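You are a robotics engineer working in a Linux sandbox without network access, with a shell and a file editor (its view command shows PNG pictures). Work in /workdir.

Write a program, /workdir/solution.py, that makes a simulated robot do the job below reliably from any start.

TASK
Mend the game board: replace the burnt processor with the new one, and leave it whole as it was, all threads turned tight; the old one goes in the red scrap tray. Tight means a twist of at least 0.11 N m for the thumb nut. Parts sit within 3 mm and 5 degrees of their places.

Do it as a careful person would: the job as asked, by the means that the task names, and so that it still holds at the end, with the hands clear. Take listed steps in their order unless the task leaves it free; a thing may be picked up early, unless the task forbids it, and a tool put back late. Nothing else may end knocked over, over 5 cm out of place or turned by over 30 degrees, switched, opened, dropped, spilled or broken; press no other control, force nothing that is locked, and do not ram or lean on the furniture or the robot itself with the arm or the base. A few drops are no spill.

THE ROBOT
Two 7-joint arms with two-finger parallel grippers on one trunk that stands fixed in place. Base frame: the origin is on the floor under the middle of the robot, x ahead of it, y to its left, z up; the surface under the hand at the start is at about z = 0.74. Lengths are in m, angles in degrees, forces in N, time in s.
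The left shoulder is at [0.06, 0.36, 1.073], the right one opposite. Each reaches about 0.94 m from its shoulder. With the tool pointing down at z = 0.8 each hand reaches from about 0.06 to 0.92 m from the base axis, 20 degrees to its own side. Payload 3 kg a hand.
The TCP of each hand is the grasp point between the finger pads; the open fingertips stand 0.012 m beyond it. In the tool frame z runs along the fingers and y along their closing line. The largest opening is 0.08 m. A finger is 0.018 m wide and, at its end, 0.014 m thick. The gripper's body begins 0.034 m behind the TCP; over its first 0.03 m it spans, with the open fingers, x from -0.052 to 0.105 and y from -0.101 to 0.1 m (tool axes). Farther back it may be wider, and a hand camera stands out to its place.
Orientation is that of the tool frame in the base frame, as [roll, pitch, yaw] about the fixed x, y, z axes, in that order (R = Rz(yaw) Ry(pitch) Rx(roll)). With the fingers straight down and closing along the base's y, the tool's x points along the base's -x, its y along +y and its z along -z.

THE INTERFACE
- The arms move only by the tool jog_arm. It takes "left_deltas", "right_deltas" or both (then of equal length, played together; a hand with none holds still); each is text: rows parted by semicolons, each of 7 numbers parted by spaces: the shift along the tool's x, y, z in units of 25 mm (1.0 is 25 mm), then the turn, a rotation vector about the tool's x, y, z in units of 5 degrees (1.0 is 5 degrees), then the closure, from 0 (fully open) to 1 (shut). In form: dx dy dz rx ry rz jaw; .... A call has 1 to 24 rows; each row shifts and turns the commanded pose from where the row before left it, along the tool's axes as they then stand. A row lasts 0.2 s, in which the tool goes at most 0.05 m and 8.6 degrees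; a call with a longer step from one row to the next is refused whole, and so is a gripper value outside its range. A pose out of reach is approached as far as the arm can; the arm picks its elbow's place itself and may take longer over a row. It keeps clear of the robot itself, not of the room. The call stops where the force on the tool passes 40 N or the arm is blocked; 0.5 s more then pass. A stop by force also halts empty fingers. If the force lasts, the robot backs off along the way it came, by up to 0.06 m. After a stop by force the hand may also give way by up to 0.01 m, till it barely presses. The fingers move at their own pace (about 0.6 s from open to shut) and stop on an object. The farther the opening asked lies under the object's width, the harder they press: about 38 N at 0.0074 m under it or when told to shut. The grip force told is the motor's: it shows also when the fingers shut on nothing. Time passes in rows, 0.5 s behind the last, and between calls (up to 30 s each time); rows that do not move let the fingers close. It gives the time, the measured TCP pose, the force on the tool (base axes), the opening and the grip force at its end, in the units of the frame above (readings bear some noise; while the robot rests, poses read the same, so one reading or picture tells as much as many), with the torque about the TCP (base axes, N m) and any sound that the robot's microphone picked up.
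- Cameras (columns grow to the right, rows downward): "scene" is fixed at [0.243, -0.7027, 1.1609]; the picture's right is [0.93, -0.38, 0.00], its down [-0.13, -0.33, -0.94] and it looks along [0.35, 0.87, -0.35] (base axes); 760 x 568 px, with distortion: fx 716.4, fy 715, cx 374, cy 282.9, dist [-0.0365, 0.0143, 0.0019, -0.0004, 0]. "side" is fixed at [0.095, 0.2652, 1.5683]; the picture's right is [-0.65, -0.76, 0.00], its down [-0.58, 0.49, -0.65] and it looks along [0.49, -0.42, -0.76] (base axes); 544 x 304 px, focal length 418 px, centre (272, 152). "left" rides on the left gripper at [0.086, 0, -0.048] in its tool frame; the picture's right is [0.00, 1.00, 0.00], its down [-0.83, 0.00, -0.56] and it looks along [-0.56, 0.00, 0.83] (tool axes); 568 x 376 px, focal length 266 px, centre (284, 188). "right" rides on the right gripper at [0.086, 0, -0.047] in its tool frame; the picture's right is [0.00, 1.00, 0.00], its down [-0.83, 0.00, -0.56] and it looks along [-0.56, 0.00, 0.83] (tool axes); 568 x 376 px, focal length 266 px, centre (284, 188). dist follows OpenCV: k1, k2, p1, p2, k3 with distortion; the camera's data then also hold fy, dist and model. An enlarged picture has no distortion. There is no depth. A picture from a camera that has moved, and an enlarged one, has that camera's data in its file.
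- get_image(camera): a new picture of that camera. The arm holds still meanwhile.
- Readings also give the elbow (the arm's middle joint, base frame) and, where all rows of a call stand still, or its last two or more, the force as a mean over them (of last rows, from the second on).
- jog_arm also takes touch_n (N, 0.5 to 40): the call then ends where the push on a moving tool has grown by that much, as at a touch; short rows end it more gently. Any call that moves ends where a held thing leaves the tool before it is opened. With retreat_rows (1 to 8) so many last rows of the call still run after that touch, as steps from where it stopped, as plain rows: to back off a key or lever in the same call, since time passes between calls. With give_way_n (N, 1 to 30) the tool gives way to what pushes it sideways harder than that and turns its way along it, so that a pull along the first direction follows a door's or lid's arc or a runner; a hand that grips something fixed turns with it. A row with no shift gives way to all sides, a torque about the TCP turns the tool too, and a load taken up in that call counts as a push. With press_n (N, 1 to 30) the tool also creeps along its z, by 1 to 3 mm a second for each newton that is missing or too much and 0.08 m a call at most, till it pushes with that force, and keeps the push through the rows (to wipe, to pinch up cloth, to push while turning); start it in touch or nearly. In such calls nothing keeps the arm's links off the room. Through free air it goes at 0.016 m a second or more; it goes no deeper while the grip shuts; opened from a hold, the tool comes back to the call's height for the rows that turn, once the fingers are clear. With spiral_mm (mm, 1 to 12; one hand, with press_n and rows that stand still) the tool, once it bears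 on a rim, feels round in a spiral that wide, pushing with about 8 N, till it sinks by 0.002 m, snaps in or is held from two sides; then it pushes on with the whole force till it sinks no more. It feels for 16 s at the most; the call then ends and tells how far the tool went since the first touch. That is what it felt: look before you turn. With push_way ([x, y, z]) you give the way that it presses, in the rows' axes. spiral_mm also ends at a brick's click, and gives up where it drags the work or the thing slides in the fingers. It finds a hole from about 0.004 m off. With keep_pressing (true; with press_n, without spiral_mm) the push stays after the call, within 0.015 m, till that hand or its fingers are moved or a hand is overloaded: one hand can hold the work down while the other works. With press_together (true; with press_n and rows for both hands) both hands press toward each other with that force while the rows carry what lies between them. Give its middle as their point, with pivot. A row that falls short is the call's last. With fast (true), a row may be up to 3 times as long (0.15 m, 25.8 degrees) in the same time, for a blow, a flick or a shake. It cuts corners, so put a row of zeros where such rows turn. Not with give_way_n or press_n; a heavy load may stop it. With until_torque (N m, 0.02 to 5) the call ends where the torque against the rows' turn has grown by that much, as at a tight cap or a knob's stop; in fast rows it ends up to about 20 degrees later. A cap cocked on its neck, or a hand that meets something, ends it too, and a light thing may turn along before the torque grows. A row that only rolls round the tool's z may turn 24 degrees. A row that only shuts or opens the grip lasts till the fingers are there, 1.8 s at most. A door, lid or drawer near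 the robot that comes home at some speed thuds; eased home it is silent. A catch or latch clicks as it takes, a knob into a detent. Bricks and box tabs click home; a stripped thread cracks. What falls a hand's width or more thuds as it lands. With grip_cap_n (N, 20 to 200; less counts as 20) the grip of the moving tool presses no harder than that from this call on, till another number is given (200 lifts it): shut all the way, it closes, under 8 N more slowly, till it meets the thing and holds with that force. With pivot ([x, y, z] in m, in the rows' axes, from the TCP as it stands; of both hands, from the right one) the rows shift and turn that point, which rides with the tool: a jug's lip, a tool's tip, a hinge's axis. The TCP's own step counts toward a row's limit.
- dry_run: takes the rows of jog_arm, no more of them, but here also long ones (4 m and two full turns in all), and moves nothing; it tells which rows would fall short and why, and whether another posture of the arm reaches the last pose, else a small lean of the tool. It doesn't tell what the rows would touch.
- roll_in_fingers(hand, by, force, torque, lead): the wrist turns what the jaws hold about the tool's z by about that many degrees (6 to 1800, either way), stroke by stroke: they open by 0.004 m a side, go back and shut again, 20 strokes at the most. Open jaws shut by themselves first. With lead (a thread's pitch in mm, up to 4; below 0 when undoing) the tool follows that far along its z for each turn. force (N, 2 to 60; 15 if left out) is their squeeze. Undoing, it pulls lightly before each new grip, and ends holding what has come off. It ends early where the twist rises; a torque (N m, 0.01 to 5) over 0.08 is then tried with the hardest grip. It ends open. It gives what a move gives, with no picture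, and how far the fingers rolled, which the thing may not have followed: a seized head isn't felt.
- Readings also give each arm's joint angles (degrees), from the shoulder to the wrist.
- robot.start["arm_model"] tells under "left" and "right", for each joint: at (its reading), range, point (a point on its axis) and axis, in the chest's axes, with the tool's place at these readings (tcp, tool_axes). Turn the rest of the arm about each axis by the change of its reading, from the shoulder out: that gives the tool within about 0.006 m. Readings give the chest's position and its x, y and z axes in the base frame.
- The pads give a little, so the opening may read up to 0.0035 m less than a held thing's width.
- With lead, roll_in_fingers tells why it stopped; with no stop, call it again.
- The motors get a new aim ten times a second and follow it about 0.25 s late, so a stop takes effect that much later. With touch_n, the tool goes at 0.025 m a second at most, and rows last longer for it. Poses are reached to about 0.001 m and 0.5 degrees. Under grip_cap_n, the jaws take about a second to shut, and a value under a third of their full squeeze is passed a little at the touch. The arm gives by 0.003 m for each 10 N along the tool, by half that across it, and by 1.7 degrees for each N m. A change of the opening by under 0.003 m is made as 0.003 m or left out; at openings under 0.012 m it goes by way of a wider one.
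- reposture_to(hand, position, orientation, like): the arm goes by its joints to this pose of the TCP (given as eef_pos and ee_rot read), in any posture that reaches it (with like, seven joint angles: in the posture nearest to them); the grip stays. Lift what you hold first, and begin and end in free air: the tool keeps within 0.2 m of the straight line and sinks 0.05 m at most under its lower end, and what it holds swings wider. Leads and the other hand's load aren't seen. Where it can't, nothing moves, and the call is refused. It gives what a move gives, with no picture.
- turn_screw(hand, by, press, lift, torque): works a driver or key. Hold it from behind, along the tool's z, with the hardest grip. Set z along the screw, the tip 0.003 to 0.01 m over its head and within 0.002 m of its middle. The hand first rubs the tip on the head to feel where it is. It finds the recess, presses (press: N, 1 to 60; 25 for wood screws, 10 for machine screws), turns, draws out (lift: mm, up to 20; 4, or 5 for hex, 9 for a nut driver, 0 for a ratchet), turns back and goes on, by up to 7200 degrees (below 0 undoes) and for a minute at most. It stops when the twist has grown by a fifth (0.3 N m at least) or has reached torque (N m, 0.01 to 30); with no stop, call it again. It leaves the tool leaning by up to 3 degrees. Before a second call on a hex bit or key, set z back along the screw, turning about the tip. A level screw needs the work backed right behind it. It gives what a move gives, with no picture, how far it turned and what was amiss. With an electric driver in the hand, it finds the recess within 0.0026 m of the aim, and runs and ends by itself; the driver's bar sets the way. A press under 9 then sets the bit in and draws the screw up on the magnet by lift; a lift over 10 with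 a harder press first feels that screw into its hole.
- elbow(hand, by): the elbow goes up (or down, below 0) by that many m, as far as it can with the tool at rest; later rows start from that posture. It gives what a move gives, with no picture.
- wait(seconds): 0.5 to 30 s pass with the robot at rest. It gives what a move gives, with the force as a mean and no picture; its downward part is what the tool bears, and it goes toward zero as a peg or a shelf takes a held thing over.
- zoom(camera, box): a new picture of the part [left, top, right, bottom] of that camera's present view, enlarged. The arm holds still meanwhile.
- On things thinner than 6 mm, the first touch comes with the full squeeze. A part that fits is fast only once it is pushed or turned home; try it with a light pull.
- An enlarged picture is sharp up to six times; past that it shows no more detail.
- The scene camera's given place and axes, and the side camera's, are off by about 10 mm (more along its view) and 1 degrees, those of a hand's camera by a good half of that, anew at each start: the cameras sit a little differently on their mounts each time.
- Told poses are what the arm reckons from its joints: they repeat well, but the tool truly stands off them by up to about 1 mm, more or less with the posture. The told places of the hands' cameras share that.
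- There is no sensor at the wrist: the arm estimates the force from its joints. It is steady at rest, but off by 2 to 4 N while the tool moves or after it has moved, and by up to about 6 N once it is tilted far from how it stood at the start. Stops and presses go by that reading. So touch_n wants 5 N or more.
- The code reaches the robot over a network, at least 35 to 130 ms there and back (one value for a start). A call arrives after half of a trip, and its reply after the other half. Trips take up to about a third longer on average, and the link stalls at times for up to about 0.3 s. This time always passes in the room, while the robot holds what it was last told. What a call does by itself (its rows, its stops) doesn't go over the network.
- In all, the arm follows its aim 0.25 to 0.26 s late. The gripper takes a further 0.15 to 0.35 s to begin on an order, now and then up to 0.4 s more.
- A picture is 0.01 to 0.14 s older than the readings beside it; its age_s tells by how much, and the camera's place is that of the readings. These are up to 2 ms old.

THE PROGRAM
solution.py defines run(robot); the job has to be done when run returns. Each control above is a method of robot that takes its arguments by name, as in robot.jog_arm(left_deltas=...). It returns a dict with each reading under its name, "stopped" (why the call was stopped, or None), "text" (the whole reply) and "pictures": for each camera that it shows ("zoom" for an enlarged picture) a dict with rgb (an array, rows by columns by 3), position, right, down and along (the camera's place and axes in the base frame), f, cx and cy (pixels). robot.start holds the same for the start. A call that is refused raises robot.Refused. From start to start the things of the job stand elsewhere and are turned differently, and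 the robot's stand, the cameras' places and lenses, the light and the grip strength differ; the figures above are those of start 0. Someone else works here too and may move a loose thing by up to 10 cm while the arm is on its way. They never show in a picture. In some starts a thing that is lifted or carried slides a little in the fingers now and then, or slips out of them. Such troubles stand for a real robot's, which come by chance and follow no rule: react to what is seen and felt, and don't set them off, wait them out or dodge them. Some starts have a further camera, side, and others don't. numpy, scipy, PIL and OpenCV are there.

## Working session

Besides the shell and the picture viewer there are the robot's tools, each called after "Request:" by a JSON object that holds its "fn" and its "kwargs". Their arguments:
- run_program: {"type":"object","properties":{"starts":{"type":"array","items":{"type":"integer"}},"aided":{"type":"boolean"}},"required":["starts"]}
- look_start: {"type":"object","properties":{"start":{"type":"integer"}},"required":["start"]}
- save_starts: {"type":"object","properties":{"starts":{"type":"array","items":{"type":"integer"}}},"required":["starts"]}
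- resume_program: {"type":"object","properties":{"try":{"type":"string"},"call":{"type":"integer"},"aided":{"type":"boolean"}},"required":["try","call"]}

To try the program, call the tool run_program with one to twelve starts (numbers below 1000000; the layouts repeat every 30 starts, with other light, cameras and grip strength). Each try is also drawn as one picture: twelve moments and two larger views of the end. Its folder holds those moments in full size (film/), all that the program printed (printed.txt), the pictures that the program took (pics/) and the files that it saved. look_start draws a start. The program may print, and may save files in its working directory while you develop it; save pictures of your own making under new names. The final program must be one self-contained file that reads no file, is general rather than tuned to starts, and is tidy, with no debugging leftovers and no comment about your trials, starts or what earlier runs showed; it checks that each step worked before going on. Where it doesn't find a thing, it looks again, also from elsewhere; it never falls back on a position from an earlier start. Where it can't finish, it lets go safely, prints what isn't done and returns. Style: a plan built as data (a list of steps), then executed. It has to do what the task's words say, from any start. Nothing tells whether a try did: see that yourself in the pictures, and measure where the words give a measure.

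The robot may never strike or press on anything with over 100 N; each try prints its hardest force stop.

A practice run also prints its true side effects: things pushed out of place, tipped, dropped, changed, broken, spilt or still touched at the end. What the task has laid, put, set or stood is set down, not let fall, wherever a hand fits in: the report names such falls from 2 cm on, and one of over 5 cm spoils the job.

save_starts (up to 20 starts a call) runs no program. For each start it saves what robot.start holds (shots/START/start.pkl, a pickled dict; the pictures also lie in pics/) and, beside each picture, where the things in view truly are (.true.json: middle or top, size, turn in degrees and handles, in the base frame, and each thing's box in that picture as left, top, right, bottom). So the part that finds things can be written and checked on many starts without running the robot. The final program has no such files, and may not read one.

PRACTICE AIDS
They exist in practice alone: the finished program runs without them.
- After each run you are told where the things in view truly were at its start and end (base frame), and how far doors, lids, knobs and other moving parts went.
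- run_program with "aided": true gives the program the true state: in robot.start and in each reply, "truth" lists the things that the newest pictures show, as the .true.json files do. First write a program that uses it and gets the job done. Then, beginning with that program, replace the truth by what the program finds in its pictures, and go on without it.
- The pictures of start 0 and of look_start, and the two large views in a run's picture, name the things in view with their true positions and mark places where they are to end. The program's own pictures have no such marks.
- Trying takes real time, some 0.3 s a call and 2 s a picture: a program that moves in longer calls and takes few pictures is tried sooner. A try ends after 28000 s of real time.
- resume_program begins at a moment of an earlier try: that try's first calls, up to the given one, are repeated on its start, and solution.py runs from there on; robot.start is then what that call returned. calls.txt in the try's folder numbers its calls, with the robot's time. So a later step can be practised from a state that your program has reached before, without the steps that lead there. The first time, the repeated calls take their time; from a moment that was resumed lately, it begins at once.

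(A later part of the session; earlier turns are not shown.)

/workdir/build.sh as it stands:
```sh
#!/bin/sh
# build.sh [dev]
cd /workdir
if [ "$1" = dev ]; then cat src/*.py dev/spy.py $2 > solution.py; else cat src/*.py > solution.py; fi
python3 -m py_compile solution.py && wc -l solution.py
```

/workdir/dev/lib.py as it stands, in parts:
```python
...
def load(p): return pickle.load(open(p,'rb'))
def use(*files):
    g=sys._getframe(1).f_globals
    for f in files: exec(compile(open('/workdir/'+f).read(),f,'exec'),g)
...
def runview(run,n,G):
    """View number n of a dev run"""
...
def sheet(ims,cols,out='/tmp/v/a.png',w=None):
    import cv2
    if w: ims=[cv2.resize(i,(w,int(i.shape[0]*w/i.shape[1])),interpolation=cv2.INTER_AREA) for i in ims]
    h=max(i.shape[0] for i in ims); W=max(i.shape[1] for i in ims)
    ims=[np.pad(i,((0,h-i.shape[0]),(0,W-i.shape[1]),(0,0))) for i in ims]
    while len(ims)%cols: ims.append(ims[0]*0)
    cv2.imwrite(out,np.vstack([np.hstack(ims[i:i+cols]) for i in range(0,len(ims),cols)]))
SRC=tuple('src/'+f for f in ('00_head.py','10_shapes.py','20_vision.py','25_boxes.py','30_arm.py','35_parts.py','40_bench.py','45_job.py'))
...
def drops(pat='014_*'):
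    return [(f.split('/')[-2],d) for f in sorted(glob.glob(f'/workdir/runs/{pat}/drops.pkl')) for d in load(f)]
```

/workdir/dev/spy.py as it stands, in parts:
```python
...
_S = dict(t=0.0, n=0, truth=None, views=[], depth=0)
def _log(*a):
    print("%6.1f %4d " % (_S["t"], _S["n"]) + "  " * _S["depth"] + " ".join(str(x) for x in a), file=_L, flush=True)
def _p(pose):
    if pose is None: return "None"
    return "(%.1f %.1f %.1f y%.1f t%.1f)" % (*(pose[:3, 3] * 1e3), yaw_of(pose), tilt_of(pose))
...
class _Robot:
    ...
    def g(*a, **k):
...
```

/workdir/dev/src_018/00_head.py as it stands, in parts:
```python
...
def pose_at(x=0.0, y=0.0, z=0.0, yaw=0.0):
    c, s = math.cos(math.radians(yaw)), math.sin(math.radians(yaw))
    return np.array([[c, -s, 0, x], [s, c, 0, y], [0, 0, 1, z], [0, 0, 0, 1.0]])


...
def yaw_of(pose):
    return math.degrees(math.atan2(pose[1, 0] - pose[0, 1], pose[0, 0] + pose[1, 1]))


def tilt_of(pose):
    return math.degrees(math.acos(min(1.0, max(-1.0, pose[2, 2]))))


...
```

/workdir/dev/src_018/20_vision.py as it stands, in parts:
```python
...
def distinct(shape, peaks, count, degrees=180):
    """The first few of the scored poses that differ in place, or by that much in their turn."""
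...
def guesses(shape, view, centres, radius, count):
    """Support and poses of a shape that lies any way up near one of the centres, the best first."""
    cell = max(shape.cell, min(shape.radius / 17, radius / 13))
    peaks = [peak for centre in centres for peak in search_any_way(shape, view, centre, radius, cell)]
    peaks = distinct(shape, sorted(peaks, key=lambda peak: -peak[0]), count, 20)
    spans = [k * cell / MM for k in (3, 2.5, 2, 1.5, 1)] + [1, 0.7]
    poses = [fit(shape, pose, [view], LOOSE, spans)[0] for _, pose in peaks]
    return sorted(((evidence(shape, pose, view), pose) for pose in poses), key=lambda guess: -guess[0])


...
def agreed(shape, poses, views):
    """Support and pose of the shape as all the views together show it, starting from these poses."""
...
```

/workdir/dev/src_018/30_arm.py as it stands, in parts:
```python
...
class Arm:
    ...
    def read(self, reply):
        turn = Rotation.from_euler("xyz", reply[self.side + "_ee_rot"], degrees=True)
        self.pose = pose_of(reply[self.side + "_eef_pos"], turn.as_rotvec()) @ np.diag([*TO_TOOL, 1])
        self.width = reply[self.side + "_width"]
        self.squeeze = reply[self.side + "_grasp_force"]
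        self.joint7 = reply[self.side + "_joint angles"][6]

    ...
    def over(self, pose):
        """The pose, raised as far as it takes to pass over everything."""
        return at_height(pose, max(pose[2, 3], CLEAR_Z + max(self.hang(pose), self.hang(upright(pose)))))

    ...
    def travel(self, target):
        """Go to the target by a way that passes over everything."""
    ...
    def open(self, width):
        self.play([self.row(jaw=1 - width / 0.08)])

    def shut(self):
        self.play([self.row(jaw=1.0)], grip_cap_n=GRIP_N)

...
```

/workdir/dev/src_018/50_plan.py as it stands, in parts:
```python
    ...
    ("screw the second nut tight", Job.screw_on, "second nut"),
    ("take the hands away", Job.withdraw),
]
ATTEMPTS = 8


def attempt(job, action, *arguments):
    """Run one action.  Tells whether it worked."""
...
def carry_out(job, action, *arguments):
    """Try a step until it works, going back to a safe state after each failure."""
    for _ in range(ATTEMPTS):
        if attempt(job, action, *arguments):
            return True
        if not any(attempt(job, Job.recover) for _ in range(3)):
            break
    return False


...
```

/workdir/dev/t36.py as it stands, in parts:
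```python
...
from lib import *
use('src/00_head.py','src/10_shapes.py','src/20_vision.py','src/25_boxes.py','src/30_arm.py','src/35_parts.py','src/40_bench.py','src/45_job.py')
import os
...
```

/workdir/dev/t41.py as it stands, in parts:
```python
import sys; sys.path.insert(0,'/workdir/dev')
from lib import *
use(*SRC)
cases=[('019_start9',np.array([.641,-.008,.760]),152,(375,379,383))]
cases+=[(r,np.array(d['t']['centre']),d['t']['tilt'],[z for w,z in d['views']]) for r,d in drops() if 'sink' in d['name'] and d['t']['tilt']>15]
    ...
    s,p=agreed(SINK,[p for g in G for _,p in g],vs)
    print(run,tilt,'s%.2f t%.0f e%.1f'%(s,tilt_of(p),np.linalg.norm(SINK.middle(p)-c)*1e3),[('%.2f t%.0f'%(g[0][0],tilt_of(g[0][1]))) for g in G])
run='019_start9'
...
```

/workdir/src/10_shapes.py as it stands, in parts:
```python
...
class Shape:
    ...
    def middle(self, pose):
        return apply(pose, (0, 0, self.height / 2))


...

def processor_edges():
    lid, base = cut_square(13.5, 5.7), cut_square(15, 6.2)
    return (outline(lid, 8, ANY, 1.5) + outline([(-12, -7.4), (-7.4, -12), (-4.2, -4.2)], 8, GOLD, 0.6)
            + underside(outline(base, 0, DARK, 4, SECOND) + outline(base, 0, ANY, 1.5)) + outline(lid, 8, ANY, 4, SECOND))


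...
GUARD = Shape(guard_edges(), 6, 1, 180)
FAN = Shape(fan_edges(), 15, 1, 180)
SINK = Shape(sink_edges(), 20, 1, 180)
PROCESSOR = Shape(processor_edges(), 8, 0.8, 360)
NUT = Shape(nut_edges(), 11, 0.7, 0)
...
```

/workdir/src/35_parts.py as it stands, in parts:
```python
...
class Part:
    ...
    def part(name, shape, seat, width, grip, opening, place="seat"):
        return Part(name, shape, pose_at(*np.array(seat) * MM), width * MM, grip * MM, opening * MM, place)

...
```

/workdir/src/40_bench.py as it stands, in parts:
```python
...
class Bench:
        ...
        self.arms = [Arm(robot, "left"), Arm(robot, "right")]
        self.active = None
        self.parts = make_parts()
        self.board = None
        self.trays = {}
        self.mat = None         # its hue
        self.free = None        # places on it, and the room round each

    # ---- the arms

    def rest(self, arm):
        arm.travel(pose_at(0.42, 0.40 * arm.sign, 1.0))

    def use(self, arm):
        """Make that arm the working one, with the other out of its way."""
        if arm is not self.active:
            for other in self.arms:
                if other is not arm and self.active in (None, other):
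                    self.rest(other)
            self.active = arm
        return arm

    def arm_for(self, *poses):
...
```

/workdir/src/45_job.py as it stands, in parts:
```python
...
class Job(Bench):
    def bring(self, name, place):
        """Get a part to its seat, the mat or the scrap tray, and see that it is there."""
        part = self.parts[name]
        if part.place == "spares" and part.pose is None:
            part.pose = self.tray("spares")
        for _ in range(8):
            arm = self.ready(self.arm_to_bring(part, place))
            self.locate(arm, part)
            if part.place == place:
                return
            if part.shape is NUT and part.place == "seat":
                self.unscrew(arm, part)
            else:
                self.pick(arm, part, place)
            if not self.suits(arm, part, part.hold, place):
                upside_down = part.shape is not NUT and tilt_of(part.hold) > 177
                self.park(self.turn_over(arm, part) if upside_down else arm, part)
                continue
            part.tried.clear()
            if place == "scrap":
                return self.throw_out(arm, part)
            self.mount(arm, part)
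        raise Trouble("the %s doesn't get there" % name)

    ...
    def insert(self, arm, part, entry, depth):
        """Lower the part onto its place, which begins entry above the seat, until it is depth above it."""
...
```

```bash
cd /workdir; python3 - <<'E'
def sub(f,a,b):
    s=open(f).read(); assert s.count(a)==1,(f,a,s.count(a)); open(f,'w').write(s.replace(a,b))
sub('src/20_vision.py','''    peaks = distinct(shape, sorted(peaks, key=lambda peak: -peak[0]), count, 20)
''','''    peaks.sort(key=lambda peak: -peak[0])
    peaks = [peak for face_up in (True, False)
             for peak in distinct(shape, [peak for peak in peaks if (peak[1][2, 2] > 0.1) == face_up], count // 2, 20)]
''')
E
cat > dev/t42.py <<'E'
import sys; sys.path.insert(0,'/workdir/dev')
from lib import *
import os
use(*[f.replace('src/',os.environ.get('SRCDIR','src')+'/') for f in SRC])
SH={'nut':NUT,'guard':GUARD,'fan':FAN,'sink':SINK,'processor':PROCESSOR}
cases=[('019_start9','sink',np.array([.641,-.008,.760]),152,(375,379,383))]
cases+=[(r,d['name'].split()[-1],np.array(d['t']['centre']),d['t']['tilt'],[z for w,z in d['views']]) for r,d in drops()]
cases=[c for c in cases if c[1] in sys.argv[1].split(',') or sys.argv[1]=='all']
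k,m=int(sys.argv[2]),int(sys.argv[3]); N=int(os.environ.get('N',12))
for run,name,c,tilt,ns in cases[k::m]:
    shape=SH[name]
    vs=[runview(run,n,globals()) for n in ns]
    G=[guesses(shape,v,[c+[.002,-.002,.003]],.012+.2*shape.radius,N)[:3] for v in vs]
    s,p=agreed(shape,[p for g in G for _,p in g],vs)
    e=np.linalg.norm(shape.middle(p)-c)*1e3
    bad=s<.3 or e>3 or abs(tilt_of(p)-tilt)>6
    print('BAD' if bad else 'ok ',name,run[4:],tilt,'s%.2f t%.0f e%.1f'%(s,tilt_of(p),e),' '.join('%.2f/%.0f'%(g[0][0],tilt_of(g[0][1])) for g in G),flush=True)
E
export OMP_NUM_THREADS=1; (python3 dev/t42.py all 0 2 > /tmp/a0.txt & python3 dev/t42.py all 1 2 > /tmp/a1.txt; wait); cat /tmp/a0.txt /tmp/a1.txt | sort -k2,2 -k1,1 | awk '$1=="BAD" || $2=="sink"'; cat /tmp/a?.txt | wc -l
```

```text
ok  sink start0 176 s0.57 t176 e1.0 0.57/176 0.60/176 0.53/176
ok  sink start1 176 s0.46 t176 e0.8 0.45/176 0.47/176 0.45/176
ok  sink start10 0 s0.87 t0 e0.7 0.96/0 0.81/0 0.81/0
ok  sink start11 11 s0.97 t11 e0.9 0.63/5 0.34/8 1.01/11
ok  sink start12 19 s0.88 t19 e1.3 0.88/18 0.59/24 0.79/19
ok  sink start2 21 s0.97 t20 e0.8 0.33/7 0.28/7 0.23/141
ok  sink start3 180 s0.46 t177 e0.5 0.44/179 0.42/180 0.46/180
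ok  sink start4 170 s0.47 t170 e0.2 0.51/170 0.49/170 0.43/170
ok  sink start5 0 s0.99 t0 e0.2 1.01/0 0.31/21 1.00/0
ok  sink start6 172 s0.56 t172 e0.9 0.55/172 0.54/172 0.59/172
ok  sink start7 0 s1.00 t0 e0.6 0.63/1 0.43/17 1.00/0
ok  sink start8 21 s0.91 t21 e0.4 0.67/23 0.24/159 0.84/20
ok  sink start9 152 s0.42 t152 e1.5 0.48/152 0.41/152 0.24/157
BAD fan start6 0 s0.10 t92 e5.7 0.21/92 0.13/108 0.11/90
81
```

```bash
cd /workdir; export OMP_NUM_THREADS=1; (N=24 python3 dev/t42.py fan 0 1 > /tmp/a0.txt & SRCDIR=dev/src_018 python3 dev/t42.py fan 0 1 > /tmp/a1.txt; wait); paste /tmp/a0.txt /tmp/a1.txt | cut -c1-170
```

```text
ok  fan start0 30 s0.84 t30 e0.8 0.68/30 0.97/30 0.88/30	ok  fan start0 30 s0.84 t30 e0.8 0.68/30 0.97/30 0.88/30
ok  fan start1 12 s0.89 t12 e0.6 0.89/12 0.91/12 0.87/12	ok  fan start1 12 s0.89 t12 e0.6 0.89/12 0.91/12 0.87/12
ok  fan start10 90 s0.44 t90 e0.5 0.32/90 0.51/90 0.48/90	ok  fan start10 90 s0.44 t90 e0.5 0.32/90 0.51/90 0.48/90
ok  fan start11 19 s0.88 t19 e1.4 0.90/19 0.79/20 0.96/20	ok  fan start11 19 s0.88 t19 e1.4 0.90/19 0.79/20 0.96/20
ok  fan start12 20 s0.87 t20 e0.6 0.79/22 0.89/20 0.90/20	ok  fan start12 20 s0.87 t20 e0.6 0.79/22 0.89/20 0.90/20
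ok  fan start2 2 s0.90 t2 e0.5 0.89/2 0.89/2 0.90/2	ok  fan start2 2 s0.90 t2 e0.5 0.89/2 0.89/2 0.90/2
ok  fan start3 180 s0.65 t180 e1.0 0.63/180 0.67/180 0.65/180	ok  fan start3 180 s0.65 t180 e1.0 0.63/180 0.67/180 0.65/180
ok  fan start4 13 s0.95 t13 e0.2 0.93/13 0.95/13 0.97/13	ok  fan start4 13 s0.95 t13 e0.2 0.93/13 0.95/13 0.97/13
ok  fan start5 90 s0.48 t90 e0.7 0.71/90 0.26/90 0.46/90	ok  fan start5 90 s0.47 t90 e0.7 0.71/90 0.26/90 0.46/90
BAD fan start6 0 s0.10 t92 e5.7 0.21/92 0.17/135 0.11/90	BAD fan start6 0 s0.10 t92 e5.7 0.21/92 0.17/135 0.11/90
ok  fan start7 0 s0.95 t0 e1.4 0.96/0 0.96/0 0.93/0	ok  fan start7 0 s0.95 t0 e1.4 0.96/0 0.96/0 0.93/0
ok  fan start8 19 s0.89 t19 e0.3 0.81/18 0.97/19 0.91/19	ok  fan start8 19 s0.89 t19 e0.3 0.81/18 0.97/19 0.91/19
```

```bash
cd /workdir; cat > dev/t43.py <<'E'
import sys; sys.path.insert(0,'/workdir/dev')
from lib import *
use(*SRC)
for r,d in drops('014_start6'):
    if d['name'].endswith('fan'):
        print(d['t']); vs=[runview(r,z,globals()) for w,z in d['views']]
        sheet([v.rgb[:,:,::-1].astype(np.uint8) for v in vs],3,w=400)
E
python3 dev/t43.py
```

```text
{'name': 'cooling fan', 'centre': [0.636, 0.055, 0.792], 'size': [0.05, 0.05, 0.015], 'yaw': -98.0, 'tilt': 0, 'foot_top_z': [0.785, 0.8]}
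```

View /tmp/v/a.png

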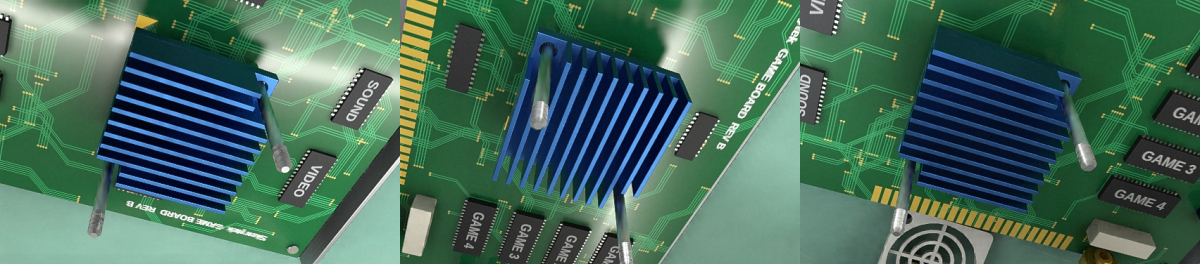

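```bash
cd /workdir; python3 - <<'E'
def sub(f,a,b):
    s=open(f).read(); assert s.count(a)==1,(f,a,s.count(a)); open(f,'w').write(s.replace(a,b))
sub('src/40_bench.py','''    def rest(self, arm):
        arm.travel(pose_at(0.42, 0.40 * arm.sign, 1.0))
''','''    def rest(self, arm):
        """Put the hand beyond the reach of the other one."""
        arm.travel(pose_at(0.58, 0.52 * arm.sign, 1.0))
''')
sub('src/45_job.py','''            if part.place == place:
                return
            if part.shape is NUT and''','''            if part.place == place:
                return part.tried.clear()
            if part.shape is NUT and''')
sub('src/30_arm.py','''        self.joint7 = reply''','''        self.time = reply["time"]
        self.joint7 = reply''')
sub('src/50_plan.py','''ATTEMPTS = 8
''','''ATTEMPTS = 10
PATIENCE = 1200     # seconds after which a step is not begun again
''')
sub('src/50_plan.py','''    for _ in range(ATTEMPTS):
        if attempt(job, action, *arguments):
            return True
        if not any(attempt(job, Job.recover) for _ in range(3)):
            break
''','''    began = job.time
    for _ in range(ATTEMPTS):
        if attempt(job, action, *arguments):
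            return True
        if not any(attempt(job, Job.recover) for _ in range(3)) or job.time > began + PATIENCE:
            break
''')
sub('src/40_bench.py','''    # ---- the arms

''','''    # ---- the arms

    @property
    def time(self):
        return max(arm.time for arm in self.arms)

''')
sub('src/50_plan.py','''    ("take the hands away"''','''    ("make sure that the first nut is still tight", Job.screw_on, "first nut"),
    ("take the hands away"''')
E
python3 - <<'E'
import pickle
d=pickle.load(open('/workdir/shots/0/start.pkl','rb')); print([k for k in d]); print(d['time'])
E
for s in 28 0; do grep -n "turn_over\|set_down.* mat -\?[1-9]\|plan_grasp => .* t[1-9][0-9]" runs/019_start$s/log.txt | cut -c1-150; done;  grep -n "plan_grasp => .* t\([5-9]\|[1-9][0-9]\)\." runs/019_start*/log.txt | cut -c1-150
```

```text
['stopped', 'text', 'time', 'left_eef_pos', 'left_ee_rot', 'left_ft_force', 'left_moment', 'left_width', 'left_grasp_force', 'left_joint angles', 'left_elbow', 'right_eef_pos', 'right_ee_rot', 'right_ft_force', 'right_moment', 'right_width', 'right_grasp_force', 'right_joint angles', 'right_elbow', 'chest position', 'chest axes', 'pictures', 'arm_model']
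0.0
436: 322.4  178   turn_over left <fan guard hand>
457: 355.0  193   turn_over => right
928: 648.6  395     set_down left <new processor hand> (611.7 -94.1 740.0 y17.7 t0.0) mat -18.0000
1613: 985.2  674       set_down right <second nut hand> (446.1 182.9 740.0 y0.4 t0.0) mat -6.0000
runs/019_start28/log.txt:905: 629.6  385     plan_grasp => [(605.9 11.9 776.1 y-7.1 t7.0) 0.0400]
```

```bash
cd /workdir; cat > dev/inject2.py <<'E'


# ======================= development only: let go of parts near the stack, to practise recovery
import random as _rnd
_R = _rnd.Random()
_left = {"first nut": 2, "second nut": 2, "fan guard": 1, "fan": 1, "heat sink": 1, "burnt processor": 1}
_set_down = Job.set_down
SALT = 2
def _dropping(self, arm, part, spot, place, lean=0.0):
    if "seeded" not in _S:
        _S["seeded"] = True
        _R.seed(SALT + int(np.asarray(self.robot.start["pictures"]["scene"]["rgb"], np.int64).sum()))
    if _left.get(part.name) and tilt_of(part.hold) < 3:
        _left[part.name] -= 1
        r, a = _R.uniform(0.012, 0.075), _R.uniform(100, 260)
        arm.travel(arm.over(pose_at(self.board[0, 3] + r * math.cos(math.radians(a)), self.board[1, 3] + r * math.sin(math.radians(a)), 0.8, yaw_of(arm.aim))))
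        _log("INJECT drop of", part.name, _p(arm.pose))
        arm.load = None
        arm.open(part.width + 0.006)
        arm.load = part
        arm.shut()
    return _set_down(self, arm, part, spot, place, lean)
Job.set_down = _dropping
PLAN = PLAN[:8]
class _Stop(Exception): pass
_look = Arm.look
def _watch(self):
    if _S["t"] > 1900: raise _Stop("watchdog")
    return _look(self)
Arm.look = _watch
_attempt = attempt
def attempt(job, action, *arguments):
    try:
        action(job, *arguments)
        return True
    except (Trouble, job.robot.Refused) as trouble:
        if "slipped" not in str(trouble): print("  %.0f" % _S["t"], trouble)
        return False
E
./build.sh dev dev/inject2.py
```

```text
1797 solution.py
```

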